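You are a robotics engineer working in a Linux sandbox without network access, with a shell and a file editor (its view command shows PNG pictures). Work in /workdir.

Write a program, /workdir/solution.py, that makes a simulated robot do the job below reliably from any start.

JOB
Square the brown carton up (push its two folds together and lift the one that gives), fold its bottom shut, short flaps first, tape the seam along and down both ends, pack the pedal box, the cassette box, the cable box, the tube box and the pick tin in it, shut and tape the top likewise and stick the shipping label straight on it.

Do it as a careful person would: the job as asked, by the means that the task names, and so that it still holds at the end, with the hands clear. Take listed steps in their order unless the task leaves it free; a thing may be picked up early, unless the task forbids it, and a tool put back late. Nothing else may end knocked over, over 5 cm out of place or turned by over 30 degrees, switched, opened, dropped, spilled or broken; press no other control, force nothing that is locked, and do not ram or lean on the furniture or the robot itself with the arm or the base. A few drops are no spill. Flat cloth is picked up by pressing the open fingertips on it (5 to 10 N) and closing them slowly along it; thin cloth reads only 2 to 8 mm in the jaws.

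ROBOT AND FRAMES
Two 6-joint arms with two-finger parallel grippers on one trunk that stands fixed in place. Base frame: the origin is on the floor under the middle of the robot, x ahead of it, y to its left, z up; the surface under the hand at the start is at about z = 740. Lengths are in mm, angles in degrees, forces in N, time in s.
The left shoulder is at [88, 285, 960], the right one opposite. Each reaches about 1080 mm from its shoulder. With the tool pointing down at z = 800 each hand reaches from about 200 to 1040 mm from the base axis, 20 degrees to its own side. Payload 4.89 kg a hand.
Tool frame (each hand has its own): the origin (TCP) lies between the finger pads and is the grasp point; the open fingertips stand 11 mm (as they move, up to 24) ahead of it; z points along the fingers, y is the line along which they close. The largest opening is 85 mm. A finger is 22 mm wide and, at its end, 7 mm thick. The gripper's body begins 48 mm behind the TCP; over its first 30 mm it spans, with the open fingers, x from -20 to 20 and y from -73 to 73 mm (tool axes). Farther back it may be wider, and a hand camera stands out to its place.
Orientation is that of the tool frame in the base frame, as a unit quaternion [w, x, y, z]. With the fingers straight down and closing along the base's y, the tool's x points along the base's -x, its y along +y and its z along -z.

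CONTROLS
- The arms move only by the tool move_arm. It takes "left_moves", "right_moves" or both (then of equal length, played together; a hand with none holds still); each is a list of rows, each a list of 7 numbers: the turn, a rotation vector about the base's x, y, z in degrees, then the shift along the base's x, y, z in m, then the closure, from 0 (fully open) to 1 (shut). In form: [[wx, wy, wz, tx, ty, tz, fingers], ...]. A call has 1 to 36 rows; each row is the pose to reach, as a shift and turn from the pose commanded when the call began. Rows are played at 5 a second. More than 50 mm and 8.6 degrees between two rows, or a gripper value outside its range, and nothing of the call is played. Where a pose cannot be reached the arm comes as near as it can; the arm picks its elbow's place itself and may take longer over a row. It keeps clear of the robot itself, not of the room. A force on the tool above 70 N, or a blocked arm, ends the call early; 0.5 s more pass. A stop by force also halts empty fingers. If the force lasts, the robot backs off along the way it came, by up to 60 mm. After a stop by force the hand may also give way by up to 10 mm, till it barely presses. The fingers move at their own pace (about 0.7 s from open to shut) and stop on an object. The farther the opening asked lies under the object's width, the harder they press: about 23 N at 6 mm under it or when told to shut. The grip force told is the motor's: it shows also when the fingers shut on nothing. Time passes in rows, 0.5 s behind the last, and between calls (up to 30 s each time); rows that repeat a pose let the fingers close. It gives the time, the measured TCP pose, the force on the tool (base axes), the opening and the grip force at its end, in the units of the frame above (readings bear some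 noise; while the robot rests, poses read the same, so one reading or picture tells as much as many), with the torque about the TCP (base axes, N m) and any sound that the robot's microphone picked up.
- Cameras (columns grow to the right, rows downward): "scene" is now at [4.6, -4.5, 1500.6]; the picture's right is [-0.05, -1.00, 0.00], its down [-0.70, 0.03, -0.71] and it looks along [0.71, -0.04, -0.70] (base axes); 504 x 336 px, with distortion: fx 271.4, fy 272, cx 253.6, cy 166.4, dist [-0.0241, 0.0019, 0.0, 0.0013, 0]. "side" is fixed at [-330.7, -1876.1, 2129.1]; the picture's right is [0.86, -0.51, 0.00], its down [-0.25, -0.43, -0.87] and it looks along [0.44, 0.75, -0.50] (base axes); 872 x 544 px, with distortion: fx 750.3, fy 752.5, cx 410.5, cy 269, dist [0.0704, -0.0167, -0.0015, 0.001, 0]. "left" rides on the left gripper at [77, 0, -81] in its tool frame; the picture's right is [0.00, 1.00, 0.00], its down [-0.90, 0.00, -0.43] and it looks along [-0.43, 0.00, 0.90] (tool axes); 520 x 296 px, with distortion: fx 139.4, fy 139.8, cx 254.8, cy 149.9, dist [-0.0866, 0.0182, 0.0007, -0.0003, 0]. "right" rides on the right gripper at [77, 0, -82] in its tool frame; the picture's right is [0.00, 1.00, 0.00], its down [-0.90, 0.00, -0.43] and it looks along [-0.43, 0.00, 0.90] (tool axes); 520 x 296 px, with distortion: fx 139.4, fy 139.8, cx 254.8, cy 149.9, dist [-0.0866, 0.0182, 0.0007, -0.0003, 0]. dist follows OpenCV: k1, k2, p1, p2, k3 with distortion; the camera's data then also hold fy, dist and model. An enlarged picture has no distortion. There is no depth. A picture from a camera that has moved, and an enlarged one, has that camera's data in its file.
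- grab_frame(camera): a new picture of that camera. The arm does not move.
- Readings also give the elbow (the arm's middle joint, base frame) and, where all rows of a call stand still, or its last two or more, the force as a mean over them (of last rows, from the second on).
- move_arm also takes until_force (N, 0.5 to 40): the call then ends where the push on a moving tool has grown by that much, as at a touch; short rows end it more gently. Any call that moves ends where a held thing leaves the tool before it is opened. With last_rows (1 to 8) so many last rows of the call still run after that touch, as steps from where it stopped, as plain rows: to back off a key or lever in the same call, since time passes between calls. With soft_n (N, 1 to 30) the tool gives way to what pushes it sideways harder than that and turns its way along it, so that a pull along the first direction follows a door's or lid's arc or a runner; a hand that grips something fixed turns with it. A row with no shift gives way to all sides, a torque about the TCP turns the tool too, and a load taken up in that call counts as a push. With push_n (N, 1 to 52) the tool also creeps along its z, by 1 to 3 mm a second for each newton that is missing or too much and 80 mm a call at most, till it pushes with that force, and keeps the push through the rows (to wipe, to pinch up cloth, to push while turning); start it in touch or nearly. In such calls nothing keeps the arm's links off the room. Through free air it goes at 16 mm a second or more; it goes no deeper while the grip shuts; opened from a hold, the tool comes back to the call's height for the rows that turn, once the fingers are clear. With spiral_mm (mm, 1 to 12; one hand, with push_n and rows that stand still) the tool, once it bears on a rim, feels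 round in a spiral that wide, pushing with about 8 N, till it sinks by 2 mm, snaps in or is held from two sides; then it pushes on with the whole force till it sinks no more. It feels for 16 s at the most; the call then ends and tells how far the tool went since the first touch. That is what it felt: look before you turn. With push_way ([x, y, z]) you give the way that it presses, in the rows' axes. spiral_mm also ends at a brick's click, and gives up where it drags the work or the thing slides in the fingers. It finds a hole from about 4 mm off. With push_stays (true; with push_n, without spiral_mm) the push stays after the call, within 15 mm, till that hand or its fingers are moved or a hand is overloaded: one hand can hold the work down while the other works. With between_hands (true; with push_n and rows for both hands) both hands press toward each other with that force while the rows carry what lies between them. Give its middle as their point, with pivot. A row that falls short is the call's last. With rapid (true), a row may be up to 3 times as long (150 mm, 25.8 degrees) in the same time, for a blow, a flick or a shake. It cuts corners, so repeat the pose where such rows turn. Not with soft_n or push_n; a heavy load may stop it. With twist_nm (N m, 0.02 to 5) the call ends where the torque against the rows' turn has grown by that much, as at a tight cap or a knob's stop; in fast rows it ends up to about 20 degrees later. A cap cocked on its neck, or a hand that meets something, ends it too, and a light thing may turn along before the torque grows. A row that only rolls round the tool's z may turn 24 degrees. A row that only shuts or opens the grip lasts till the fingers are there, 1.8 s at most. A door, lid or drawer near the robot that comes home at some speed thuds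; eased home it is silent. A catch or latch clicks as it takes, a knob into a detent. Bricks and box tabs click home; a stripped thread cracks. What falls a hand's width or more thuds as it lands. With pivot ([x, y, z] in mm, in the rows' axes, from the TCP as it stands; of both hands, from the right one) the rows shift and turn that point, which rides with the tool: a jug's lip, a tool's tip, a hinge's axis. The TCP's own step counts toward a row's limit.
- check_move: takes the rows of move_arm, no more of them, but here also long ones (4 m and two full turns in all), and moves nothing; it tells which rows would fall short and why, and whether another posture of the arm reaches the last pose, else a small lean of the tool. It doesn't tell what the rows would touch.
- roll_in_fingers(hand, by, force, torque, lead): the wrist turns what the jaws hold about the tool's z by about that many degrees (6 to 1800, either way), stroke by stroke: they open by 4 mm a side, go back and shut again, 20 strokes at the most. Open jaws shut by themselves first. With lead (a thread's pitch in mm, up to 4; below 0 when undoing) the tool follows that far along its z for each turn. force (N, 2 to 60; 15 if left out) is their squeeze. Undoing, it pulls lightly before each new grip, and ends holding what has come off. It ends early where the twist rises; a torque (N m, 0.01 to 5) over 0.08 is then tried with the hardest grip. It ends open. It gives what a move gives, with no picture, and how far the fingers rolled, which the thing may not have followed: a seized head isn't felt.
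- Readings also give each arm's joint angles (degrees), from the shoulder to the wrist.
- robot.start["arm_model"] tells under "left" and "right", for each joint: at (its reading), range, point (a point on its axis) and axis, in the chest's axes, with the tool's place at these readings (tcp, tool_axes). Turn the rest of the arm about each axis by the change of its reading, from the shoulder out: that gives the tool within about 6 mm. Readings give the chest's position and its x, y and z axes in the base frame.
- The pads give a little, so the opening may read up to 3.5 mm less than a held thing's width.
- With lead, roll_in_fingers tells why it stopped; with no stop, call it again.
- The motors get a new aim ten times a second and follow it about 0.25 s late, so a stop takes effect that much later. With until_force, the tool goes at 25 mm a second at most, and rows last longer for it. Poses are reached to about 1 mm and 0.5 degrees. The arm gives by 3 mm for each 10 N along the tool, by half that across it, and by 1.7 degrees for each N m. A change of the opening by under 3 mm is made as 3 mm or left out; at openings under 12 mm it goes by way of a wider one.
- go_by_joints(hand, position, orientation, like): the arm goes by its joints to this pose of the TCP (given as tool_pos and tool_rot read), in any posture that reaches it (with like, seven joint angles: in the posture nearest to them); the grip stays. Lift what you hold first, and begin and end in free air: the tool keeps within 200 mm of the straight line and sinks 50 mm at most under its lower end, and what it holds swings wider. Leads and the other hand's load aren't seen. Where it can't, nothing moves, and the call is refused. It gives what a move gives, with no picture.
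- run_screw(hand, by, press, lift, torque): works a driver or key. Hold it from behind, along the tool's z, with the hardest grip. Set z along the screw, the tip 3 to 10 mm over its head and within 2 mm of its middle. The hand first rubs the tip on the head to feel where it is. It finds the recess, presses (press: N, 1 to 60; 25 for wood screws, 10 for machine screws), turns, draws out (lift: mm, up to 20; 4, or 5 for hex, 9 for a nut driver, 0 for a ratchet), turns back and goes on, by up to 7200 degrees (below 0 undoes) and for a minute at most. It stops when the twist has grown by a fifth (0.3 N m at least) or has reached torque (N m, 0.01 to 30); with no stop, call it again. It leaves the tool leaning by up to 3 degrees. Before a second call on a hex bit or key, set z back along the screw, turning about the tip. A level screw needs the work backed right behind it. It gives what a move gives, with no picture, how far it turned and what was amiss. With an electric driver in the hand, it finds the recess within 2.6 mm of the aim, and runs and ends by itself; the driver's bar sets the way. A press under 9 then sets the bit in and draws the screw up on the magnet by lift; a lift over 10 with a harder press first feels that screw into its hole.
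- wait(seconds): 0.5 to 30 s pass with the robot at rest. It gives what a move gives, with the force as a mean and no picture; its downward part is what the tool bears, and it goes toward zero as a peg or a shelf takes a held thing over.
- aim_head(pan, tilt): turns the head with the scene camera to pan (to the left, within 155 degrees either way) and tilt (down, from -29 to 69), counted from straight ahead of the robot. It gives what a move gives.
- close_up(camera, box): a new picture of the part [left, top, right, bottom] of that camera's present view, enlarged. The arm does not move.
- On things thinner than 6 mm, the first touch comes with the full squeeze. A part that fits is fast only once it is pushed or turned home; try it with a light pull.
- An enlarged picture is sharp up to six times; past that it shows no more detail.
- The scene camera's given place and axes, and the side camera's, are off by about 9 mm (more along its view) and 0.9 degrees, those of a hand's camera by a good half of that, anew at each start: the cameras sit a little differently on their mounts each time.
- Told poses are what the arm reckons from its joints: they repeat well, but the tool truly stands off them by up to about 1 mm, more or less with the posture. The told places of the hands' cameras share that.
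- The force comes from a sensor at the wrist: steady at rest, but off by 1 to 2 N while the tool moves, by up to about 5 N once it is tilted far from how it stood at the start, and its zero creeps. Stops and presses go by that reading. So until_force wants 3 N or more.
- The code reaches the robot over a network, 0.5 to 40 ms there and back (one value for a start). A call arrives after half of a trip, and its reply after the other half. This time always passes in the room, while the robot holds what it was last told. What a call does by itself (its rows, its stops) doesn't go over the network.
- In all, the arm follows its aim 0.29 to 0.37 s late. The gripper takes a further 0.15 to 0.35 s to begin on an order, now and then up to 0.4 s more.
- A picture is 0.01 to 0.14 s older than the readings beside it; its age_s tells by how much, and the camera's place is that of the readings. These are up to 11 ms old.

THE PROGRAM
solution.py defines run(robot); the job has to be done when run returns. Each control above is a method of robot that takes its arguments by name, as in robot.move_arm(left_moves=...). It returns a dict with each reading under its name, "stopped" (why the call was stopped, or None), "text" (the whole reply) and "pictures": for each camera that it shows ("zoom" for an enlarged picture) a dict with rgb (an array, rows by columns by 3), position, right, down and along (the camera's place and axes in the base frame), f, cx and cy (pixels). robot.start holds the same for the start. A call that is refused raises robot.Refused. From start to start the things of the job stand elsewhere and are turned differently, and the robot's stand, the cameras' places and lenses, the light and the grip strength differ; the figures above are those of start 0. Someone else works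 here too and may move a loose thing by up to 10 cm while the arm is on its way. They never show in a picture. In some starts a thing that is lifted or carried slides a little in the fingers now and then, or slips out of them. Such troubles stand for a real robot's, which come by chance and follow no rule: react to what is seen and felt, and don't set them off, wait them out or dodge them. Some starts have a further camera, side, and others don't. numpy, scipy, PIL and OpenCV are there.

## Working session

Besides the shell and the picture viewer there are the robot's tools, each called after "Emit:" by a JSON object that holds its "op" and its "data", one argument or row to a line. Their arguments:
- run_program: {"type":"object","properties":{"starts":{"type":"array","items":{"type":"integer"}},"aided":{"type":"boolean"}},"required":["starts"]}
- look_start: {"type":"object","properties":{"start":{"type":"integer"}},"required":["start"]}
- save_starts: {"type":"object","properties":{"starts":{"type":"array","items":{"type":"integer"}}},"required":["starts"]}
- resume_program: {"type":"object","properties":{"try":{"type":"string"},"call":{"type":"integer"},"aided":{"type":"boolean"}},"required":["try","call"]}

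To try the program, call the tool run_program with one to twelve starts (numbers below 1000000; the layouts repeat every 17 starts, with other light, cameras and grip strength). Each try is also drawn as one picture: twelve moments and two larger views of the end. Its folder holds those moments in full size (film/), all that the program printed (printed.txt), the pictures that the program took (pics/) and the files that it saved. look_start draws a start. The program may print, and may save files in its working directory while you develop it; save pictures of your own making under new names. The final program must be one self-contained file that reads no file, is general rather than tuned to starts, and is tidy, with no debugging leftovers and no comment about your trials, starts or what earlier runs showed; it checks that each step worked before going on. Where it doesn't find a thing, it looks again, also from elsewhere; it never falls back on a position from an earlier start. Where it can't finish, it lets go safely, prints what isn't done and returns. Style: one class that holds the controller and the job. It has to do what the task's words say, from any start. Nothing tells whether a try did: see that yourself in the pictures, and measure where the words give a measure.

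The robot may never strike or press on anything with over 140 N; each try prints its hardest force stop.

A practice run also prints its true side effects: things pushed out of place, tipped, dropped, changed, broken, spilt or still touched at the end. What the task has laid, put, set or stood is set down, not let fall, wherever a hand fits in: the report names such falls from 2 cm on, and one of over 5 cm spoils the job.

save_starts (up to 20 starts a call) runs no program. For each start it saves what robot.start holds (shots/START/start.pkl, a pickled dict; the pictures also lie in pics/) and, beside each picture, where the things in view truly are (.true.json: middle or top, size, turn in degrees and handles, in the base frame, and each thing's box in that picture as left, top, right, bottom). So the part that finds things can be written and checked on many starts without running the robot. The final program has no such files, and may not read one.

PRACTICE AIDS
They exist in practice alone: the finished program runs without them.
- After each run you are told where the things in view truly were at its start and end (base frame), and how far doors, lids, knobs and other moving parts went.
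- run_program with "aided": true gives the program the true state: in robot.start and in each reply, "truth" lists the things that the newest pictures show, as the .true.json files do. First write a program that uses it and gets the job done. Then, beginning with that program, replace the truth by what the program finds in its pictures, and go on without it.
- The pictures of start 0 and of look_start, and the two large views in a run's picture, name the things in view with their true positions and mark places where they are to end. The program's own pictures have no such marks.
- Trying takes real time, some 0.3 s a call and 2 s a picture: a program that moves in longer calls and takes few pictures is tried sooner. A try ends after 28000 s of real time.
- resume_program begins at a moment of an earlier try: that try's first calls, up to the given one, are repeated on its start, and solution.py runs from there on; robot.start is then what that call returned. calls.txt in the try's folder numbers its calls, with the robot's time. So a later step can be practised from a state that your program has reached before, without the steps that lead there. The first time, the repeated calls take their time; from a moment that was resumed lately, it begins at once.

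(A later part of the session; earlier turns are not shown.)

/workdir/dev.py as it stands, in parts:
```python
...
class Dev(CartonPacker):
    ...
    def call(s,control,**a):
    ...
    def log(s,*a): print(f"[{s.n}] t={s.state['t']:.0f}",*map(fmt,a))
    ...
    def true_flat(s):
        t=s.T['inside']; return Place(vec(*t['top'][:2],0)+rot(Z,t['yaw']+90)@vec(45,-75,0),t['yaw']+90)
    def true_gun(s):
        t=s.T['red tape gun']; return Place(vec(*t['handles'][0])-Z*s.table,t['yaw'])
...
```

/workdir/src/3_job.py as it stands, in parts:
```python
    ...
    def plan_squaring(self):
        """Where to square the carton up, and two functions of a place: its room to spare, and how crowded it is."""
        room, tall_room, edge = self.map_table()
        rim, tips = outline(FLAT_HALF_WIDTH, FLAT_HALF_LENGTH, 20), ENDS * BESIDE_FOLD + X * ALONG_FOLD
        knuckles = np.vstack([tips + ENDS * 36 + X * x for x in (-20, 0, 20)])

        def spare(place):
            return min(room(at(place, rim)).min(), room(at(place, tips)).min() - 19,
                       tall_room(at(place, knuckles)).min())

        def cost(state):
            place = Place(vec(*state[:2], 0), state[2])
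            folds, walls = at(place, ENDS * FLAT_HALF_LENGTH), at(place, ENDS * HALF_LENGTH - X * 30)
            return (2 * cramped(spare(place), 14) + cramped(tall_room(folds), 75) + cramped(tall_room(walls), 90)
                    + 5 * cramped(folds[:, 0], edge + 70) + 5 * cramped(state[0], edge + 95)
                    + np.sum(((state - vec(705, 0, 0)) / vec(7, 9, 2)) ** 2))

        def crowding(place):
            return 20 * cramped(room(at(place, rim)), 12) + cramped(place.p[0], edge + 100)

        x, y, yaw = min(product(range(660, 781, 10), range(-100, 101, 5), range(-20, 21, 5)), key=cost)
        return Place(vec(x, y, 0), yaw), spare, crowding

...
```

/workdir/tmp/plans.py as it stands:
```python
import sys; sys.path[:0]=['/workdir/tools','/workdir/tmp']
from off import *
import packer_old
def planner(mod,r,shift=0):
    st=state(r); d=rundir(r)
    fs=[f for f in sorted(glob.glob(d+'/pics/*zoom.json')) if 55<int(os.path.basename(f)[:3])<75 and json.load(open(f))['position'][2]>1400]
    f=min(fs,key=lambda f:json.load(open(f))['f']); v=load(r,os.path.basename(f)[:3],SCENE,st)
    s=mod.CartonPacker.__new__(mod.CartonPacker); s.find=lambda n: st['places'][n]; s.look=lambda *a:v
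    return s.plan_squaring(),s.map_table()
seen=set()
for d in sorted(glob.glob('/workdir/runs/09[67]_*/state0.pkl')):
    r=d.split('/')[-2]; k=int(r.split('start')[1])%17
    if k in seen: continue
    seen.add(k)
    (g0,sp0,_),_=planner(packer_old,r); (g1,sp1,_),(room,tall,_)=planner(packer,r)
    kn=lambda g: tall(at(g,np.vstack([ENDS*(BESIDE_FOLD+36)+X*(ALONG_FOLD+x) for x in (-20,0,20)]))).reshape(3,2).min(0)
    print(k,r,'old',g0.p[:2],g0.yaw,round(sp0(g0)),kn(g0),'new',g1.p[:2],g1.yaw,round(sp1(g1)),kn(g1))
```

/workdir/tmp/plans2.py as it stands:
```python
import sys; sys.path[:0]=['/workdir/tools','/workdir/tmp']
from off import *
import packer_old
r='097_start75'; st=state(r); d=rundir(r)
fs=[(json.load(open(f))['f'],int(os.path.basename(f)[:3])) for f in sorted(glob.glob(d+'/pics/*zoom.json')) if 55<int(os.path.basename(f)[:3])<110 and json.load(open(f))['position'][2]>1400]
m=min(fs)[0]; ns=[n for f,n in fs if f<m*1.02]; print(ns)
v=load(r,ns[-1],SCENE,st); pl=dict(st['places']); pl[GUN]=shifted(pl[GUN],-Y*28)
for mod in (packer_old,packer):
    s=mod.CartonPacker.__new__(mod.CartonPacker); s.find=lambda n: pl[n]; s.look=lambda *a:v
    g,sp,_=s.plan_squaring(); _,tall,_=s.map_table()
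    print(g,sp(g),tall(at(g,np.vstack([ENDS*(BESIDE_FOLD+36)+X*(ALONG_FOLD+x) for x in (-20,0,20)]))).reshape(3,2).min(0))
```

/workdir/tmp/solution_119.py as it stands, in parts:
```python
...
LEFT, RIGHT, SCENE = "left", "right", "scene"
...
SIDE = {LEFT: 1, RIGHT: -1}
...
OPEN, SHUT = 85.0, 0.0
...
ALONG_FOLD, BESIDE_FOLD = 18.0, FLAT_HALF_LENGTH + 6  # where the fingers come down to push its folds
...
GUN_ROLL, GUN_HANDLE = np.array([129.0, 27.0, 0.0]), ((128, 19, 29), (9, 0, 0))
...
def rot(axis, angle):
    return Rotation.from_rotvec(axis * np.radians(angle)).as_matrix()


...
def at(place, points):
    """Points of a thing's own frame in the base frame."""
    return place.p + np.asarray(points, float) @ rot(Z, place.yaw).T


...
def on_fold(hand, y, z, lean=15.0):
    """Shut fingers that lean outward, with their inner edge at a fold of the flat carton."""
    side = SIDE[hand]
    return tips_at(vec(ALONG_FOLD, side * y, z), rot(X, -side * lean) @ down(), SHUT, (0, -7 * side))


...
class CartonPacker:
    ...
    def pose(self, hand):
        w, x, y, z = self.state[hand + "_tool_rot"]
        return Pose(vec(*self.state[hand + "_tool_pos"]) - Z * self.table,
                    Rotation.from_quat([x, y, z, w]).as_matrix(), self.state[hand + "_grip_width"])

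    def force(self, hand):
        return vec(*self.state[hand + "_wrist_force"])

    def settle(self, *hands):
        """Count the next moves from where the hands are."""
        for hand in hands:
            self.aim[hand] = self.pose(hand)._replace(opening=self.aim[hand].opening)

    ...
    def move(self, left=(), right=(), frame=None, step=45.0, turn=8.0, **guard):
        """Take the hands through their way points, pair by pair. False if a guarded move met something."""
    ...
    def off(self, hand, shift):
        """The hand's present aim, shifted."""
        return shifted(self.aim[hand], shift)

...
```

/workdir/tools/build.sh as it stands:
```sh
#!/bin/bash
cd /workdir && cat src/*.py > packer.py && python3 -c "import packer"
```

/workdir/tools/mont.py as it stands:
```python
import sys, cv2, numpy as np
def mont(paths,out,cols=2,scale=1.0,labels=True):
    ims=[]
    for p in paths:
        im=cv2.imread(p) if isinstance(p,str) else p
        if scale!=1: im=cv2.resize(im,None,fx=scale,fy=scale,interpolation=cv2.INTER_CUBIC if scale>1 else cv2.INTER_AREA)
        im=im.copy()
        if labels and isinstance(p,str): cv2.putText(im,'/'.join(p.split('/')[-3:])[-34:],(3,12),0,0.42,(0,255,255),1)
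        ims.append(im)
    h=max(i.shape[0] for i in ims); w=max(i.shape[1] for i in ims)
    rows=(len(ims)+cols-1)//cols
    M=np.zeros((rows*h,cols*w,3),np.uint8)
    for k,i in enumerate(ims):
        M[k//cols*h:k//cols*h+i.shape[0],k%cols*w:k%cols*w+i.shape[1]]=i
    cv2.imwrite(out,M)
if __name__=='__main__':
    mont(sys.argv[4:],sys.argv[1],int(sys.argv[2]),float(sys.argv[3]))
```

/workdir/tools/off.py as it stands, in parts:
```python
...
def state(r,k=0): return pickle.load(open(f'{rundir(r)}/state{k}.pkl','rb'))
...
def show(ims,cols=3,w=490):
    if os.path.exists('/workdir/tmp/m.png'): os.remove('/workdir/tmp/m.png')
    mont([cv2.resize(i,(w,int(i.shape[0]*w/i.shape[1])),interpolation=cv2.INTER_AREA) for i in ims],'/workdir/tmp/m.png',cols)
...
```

```bash
cd /workdir && python3 - <<'E'
import sys; sys.path.insert(0,'tools')
from off import *
ims=[]
for r,ns in (('119_start133',(112,114,144)),('119_start141',(356,359,360,363,366,372))):
    for n in ns:
        im=cv2.resize(cv2.imread(glob.glob(f'runs/{r}/pics/{n:03d}_*.png')[0]),(480,320)); cv2.putText(im,r[-3:]+':'+str(n),(4,24),0,.8,(255,255,0),2); ims.append(im)
show(ims,3,480)
E
sed -n 285,345p runs/119_start141/calls.txt | awk '{printf "%s:%s:%s ", $1,$2,substr($4,1,5)}'
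```

```text
285:445.4:move_ 286:445.5:grab_ 287:445.5:close 288:446.9:move_ 289:446.9:grab_ 290:446.9:close 291:450.2:move_ 292:450.2:grab_ 293:450.2:close 294:451.1:move_ 295:455.1:move_ 296:455.1:close 297:455.2:close 298:458.1:move_ 299:458.1:close 300:459.0:move_ 301:460.8:move_ 302:462.6:move_ 303:464.4:move_ 304:465.2:move_ 305:466.5:move_ 306:468.3:move_ 307:469.3:move_ 308:472.1:move_ 309:472.1:close 310:472.2:close 311:476.1:move_ 312:476.1:grab_ 313:476.1:close 314:477.5:move_ 315:477.5:grab_ 316:477.5:close 317:480.8:move_ 318:480.8:grab_ 319:480.8:close 320:484.4:move_ 321:484.4:grab_ 322:484.4:close 323:485.9:move_ 324:485.9:grab_ 325:485.9:close 326:489.1:move_ 327:489.1:grab_ 328:489.1:close 329:493.3:move_ 330:493.3:grab_ 331:493.4:close 332:494.8:move_ 333:494.8:grab_ 334:494.8:close 335:498.0:move_ 336:498.1:grab_ 337:498.1:close 338:501.1:move_ 339:505.7:move_ 340:507.7:move_ 341:509.5:move_ 342:509.8:close 343:513.1:move_ 344:514.7:move_ 345:516.6:move_ 
```

View /workdir/tmp/m.png

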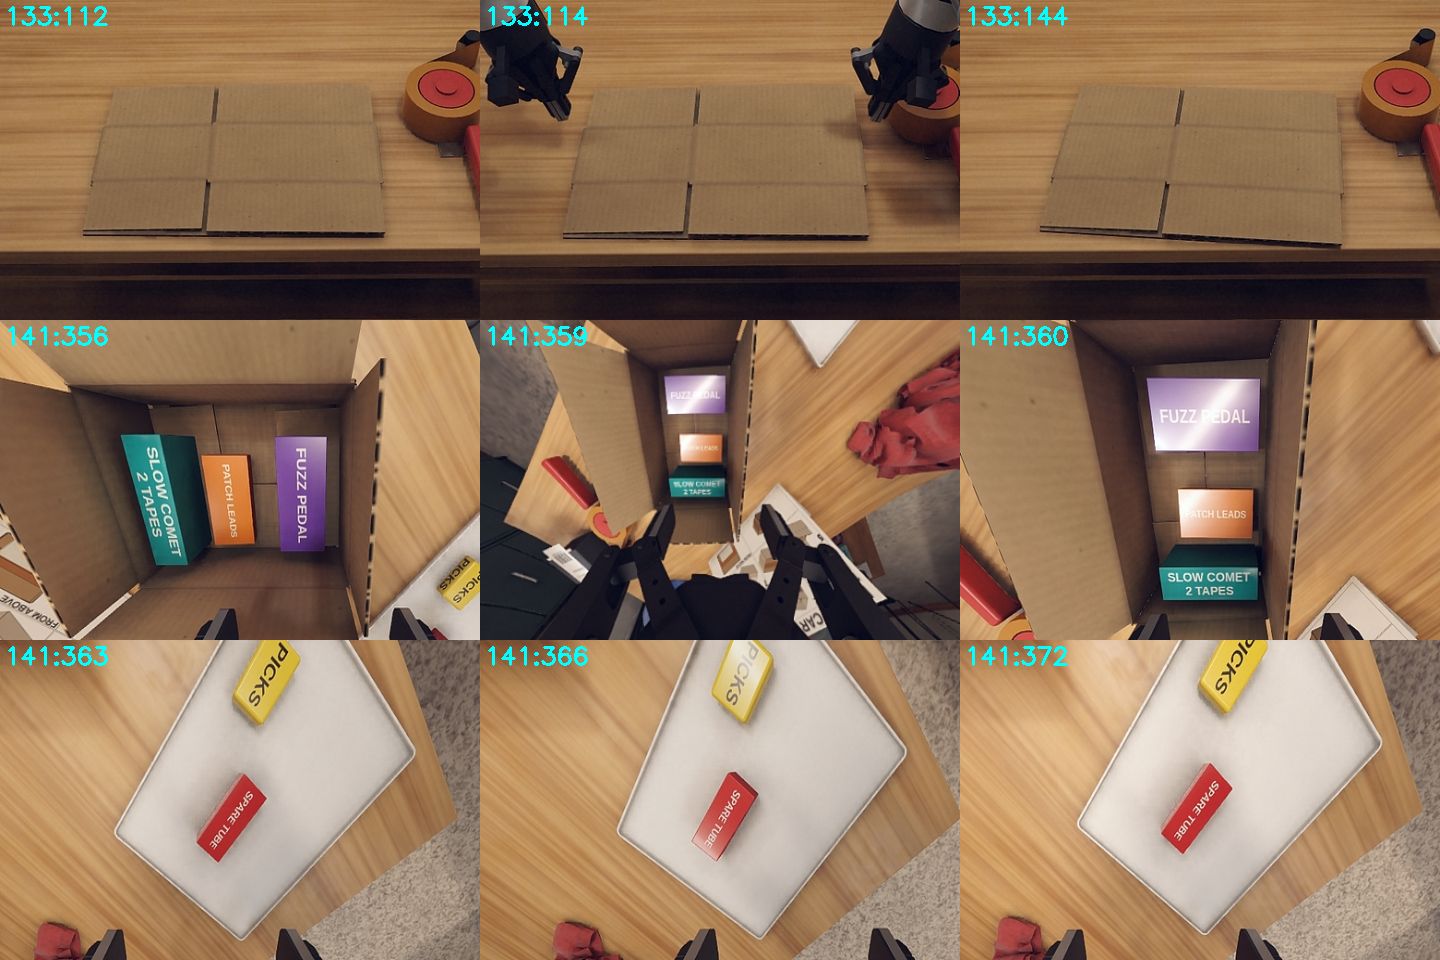

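```bash
cd /workdir; cat > solution.py <<'E'
import sys; sys.path.insert(0,"/workdir")
from dev import *
def run(robot):
    s=Dev(robot); s.table=739.8; s.settle(LEFT,RIGHT)
    s.call('grab_frame',camera='scene'); flat=s.true_flat(); s.log(flat)
    def tell(u):
        for h in SIDE: s.log(h,(s.pose(h).p-flat.p)@rot(Z,flat.yaw),'want',on_fold(h,BESIDE_FOLD,7).p,'F',s.force(h)-u[h])
    u={h:s.force(h) for h in SIDE}; tell(u)
    for h in SIDE: s.aim[h]=s.aim[h]._replace(opening=SHUT)
    s.log(s.move(**{h:[s.off(h,-Z*53)] for h in SIDE},step=20,until_force=7),s.state['stopped']); tell(u)
    s.call('grab_frame',camera='right'); s.call('grab_frame',camera='scene')
    g=s.true_gun(); s.log('gun',g,'roll in flat frame',(at(g,GUN_ROLL)-flat.p)@rot(Z,flat.yaw))
E
```

```text
(no output)
```

Emit:
{"op": "resume_program", "data": {
  "try": "119_start133",
  "call": 99,
  "aided": true
}}

```text
start 133: the program ran to its end; ended at 107 s after 4 calls; force stops 0; side effects: wj gun is still touched; picture: runs/120_start133/film.png
truly, at the start (base frame, mm): pedal box middle [793.0, 567.0, 764.0], turned -84.0 degrees; brown carton inside top [818.0, 97.0, 818.0], turned 81.0 degrees; cassette box middle [703.0, 563.0, 780.0], turned -89.0 degrees; cable box middle [608.0, 568.0, 759.0], turned -83.0 degrees; tube box middle [769.0, 454.0, 762.0], turned 1.0 degrees; pick tin middle [628.0, 454.0, 755.0], turned 7.0 degrees; shipping label middle [747.0, -445.0, 815.0], turned -78.0 degrees; white order tray middle [700.0, 523.0, 746.0], turned -87.0 degrees; brown carton left top flap middle [684.0, 82.0, 748.0], turned to 0.0 degrees (shut 90.0, open 0.0); red tape gun middle [721.0, -242.0, 769.0], turned 2.0 degrees; brown carton front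 top flap middle [686.0, 117.0, 742.0], turned to 0.0 degrees (shut 90.0, open 0.0); brown carton left wall middle [768.0, 69.0, 748.0], turned to 2.0 degrees (shut 90.0, open 0.0); brown carton back top flap middle [709.0, 266.0, 751.0], turned to 0.0 degrees (shut 90.0, open 0.0); brown carton back wall middle [797.0, 252.0, 751.0], turned to 178.0 degrees (shut 90.0, open 0.0)
truly, at the end (base frame, mm): brown carton middle [686.0, 123.0, 742.0], turned -91.0 degrees; pedal box middle [793.0, 567.0, 764.0], turned -84.0 degrees; brown carton inside top [641.0, 124.0, 818.0], turned -91.0 degrees; cassette box middle [703.0, 563.0, 780.0], turned -89.0 degrees; cable box middle [608.0, 568.0, 759.0], turned -83.0 degrees; tube box middle [769.0, 454.0, 762.0], turned 1.0 degrees; pick tin middle [628.0, 454.0, 755.0], turned 7.0 degrees; shipping label middle [747.0, -445.0, 815.0], turned -78.0 degrees; red tape gun middle [721.0, -242.0, 769.0], turned 2.0 degrees; brown carton left wall middle [687.0, 158.0, 748.0], turned to 2.0 degrees (shut 90.0, open 0.0); brown carton right wall middle [683.0, -62.0, 744.0], turned to 2.0 degrees (shut 90.0, open 0.0); brown carton left top flap middle [772.0, 157.0, 748.0], turned to 0.3 degrees (shut 90.0, open 0.0); brown carton back wall middle [684.0, -27.0, 751.0], turned to 178.0 degrees (shut 90.0, open 0.0); brown carton left bottom flap middle [602.0, 160.0, 748.0], turned to 0.3 degrees (shut 90.0, open 0.0); brown carton right bottom flap middle [598.0, -60.0, 744.0], turned to -0.0 degrees (shut 90.0, open 0.0); brown carton back top flap middle [773.0, -28.0, 751.0], turned to 0.4 degrees (shut 90.0, open 0.0)
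truly, parts that move: brown carton left top flap turns from 90 (shut) to 0 (open) degrees: 0 at the start, 0 to 0.4 on the way, 0.3 at the end; brown carton front top flap turns from 90 (shut) to 0 (open) degrees: 0 at the start, 0 to 0 on the way, 0 at the end; brown carton left wall turns from 90 (shut) to 0 (open) degrees: 2 at the start, 2 to 2 on the way, 2 at the end; brown carton back top flap turns from 90 (shut) to 0 (open) degrees: 0 at the start, 0 to 0.5 on the way, 0.4 at the end; brown carton back wall turns from 90 (shut) to 0 (open) degrees: 178 at the start, 178 to 178 on the way, 178 at the end; brown carton right bottom flap turns from 90 (shut) to 0 (open) degrees: -0 at the start, -0.1 to -0 on the way, -0 at the end; brown carton back bottom flap turns from 90 (shut) to 0 (open) degrees: 0 at the start, 0 to 0.6 on the way, 0.4 at the end; brown carton left bottom flap turns from 90 (shut) to 0 (open) degrees: 0 at the start, 0 to 0.4 on the way, 0.3 at the end
[1] t=104 (685,48,-1.0)
[1] t=104 left [ 18.9 203.2  81.4] want [ 18.  203.   28.6] F [0. 0. 0.]
[1] t=104 right [  20.5 -202.8   81.6] want [  18.  -203.    28.6] F [0. 0. 0.]
[2] t=107 False stopped in row 3 (right hand): the force on the tool changed by as much as was asked; the commanded pose now lies on the row's line, as far along as the tool got
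[2] t=107 left [ 18.6 203.3  30.2] want [ 18.  203.   28.6] F [-0.1  0.4 -0.4]
[2] t=107 right [  20.4 -202.7   31.2] want [  18.  -203.    28.6] F [-1.   0.4  0.8]
[4] t=107 gun (628,-262,2.0) roll in flat frame [  76.1 -277.5   29.2]
```

```bash
cd /workdir && cp tmp/solution_119.py solution.py && cp tmp/solution_119.py tmp/packer_old.py && sed -i 's/tips + ENDS \* 36 + X \* x/tips + ENDS * 54 + X * x/' src/3_job.py && sh tools/build.sh && sed -i 's/BESIDE_FOLD+36/BESIDE_FOLD+54/' tmp/plans.py tmp/plans2.py && sed -i "s#runs/09\[67\]_\*/state0.pkl#runs/09[4-7]_*/state0.pkl#" tmp/plans.py && python3 tmp/plans.py; python3 tmp/plans2.py
```

```text
7 094_start24 old [780. -60.] 5 0 [2.2 9.7] new [780. -60.] 5 0 [2.2 9.7]
11 094_start45 old [720. -50.] 0 15 [13.8 37.5] new [720. -50.] 0 14 [13.8 37.5]
12 094_start46 old [720.  -5.] -5 12 [16.8  8.4] new [730.   0.] -10 9 [16.3 19.9]
4 094_start55 old [700. -40.] 0 22 [17.6 46. ] new [700. -40.] 0 18 [17.6 46. ]
6 094_start57 old [700.  20.] 0 34 [56. 16.] new [700.  20.] 0 16 [56. 16.]
10 095_start61 old [700.  30.] -5 16 [29.9 16.1] new [700.  30.] -5 16 [29.9 16.1]
13 095_start64 old [710. -65.] 0 16 [16.3 65.8] new [710. -65.] 0 16 [16.3 65.8]
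15 095_start66 old [720.   5.] 0 14 [21.  11.9] new [720.   5.] 0 12 [21.  11.9]
16 095_start67 old [700.   0.] 0 53 [71.  57.5] new [700.   0.] 0 53 [71.  57.5]
0 095_start68 old [700.   5.] -5 13 [19.2 18.9] new [700.   5.] -5 13 [19.2 18.9]
14 096_start65 old [680.  45.] -5 17 [159.3   9.5] new [670.  35.] -5 14 [170.4  14.1]
1 096_start69 old [700.   0.] 0 23 [76.   9.4] new [700.  10.] 0 16 [66.  16.4]
2 097_start70 old [720.  45.] 0 14 [36.  11.9] new [720.  50.] 0 14 [31.  13.6]
3 097_start71 old [680. -40.] -5 13 [16.6 18.4] new [680. -40.] -5 13 [16.6 18.4]
5 097_start73 old [700.   0.] 0 32 [31.5 36.2] new [700.   0.] 0 32 [31.5 36.2]
8 097_start76 old [720. -10.] 0 15 [31.  67.2] new [720. -10.] 0 15 [31.  67.2]
9 097_start77 old [710.  75.] 0 16 [76. 11.] new [710.  80.] 0 16 [71. 16.]
[63, 77, 80]
Place(p=array([660., -65.,   0.]), yaw=-15) 12.848795315003958 [16.5 17.1]
Place(p=array([660., -65.,   0.]), yaw=-15) 12.848795315003958 [16.5 17.1]
```

```bash
cd /workdir && cp packer.py solution.py && cp solution.py tmp/solution_121.py && md5sum solution.py && diff tmp/solution_119.py solution.py
```

```text
cc41bb88d021d2da110d2dc62e4aec72  solution.py
1275c1275
<         knuckles = np.vstack([tips + ENDS * 36 + X * x for x in (-20, 0, 20)])
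---
>         knuckles = np.vstack([tips + ENDS * 54 + X * x for x in (-20, 0, 20)])
```

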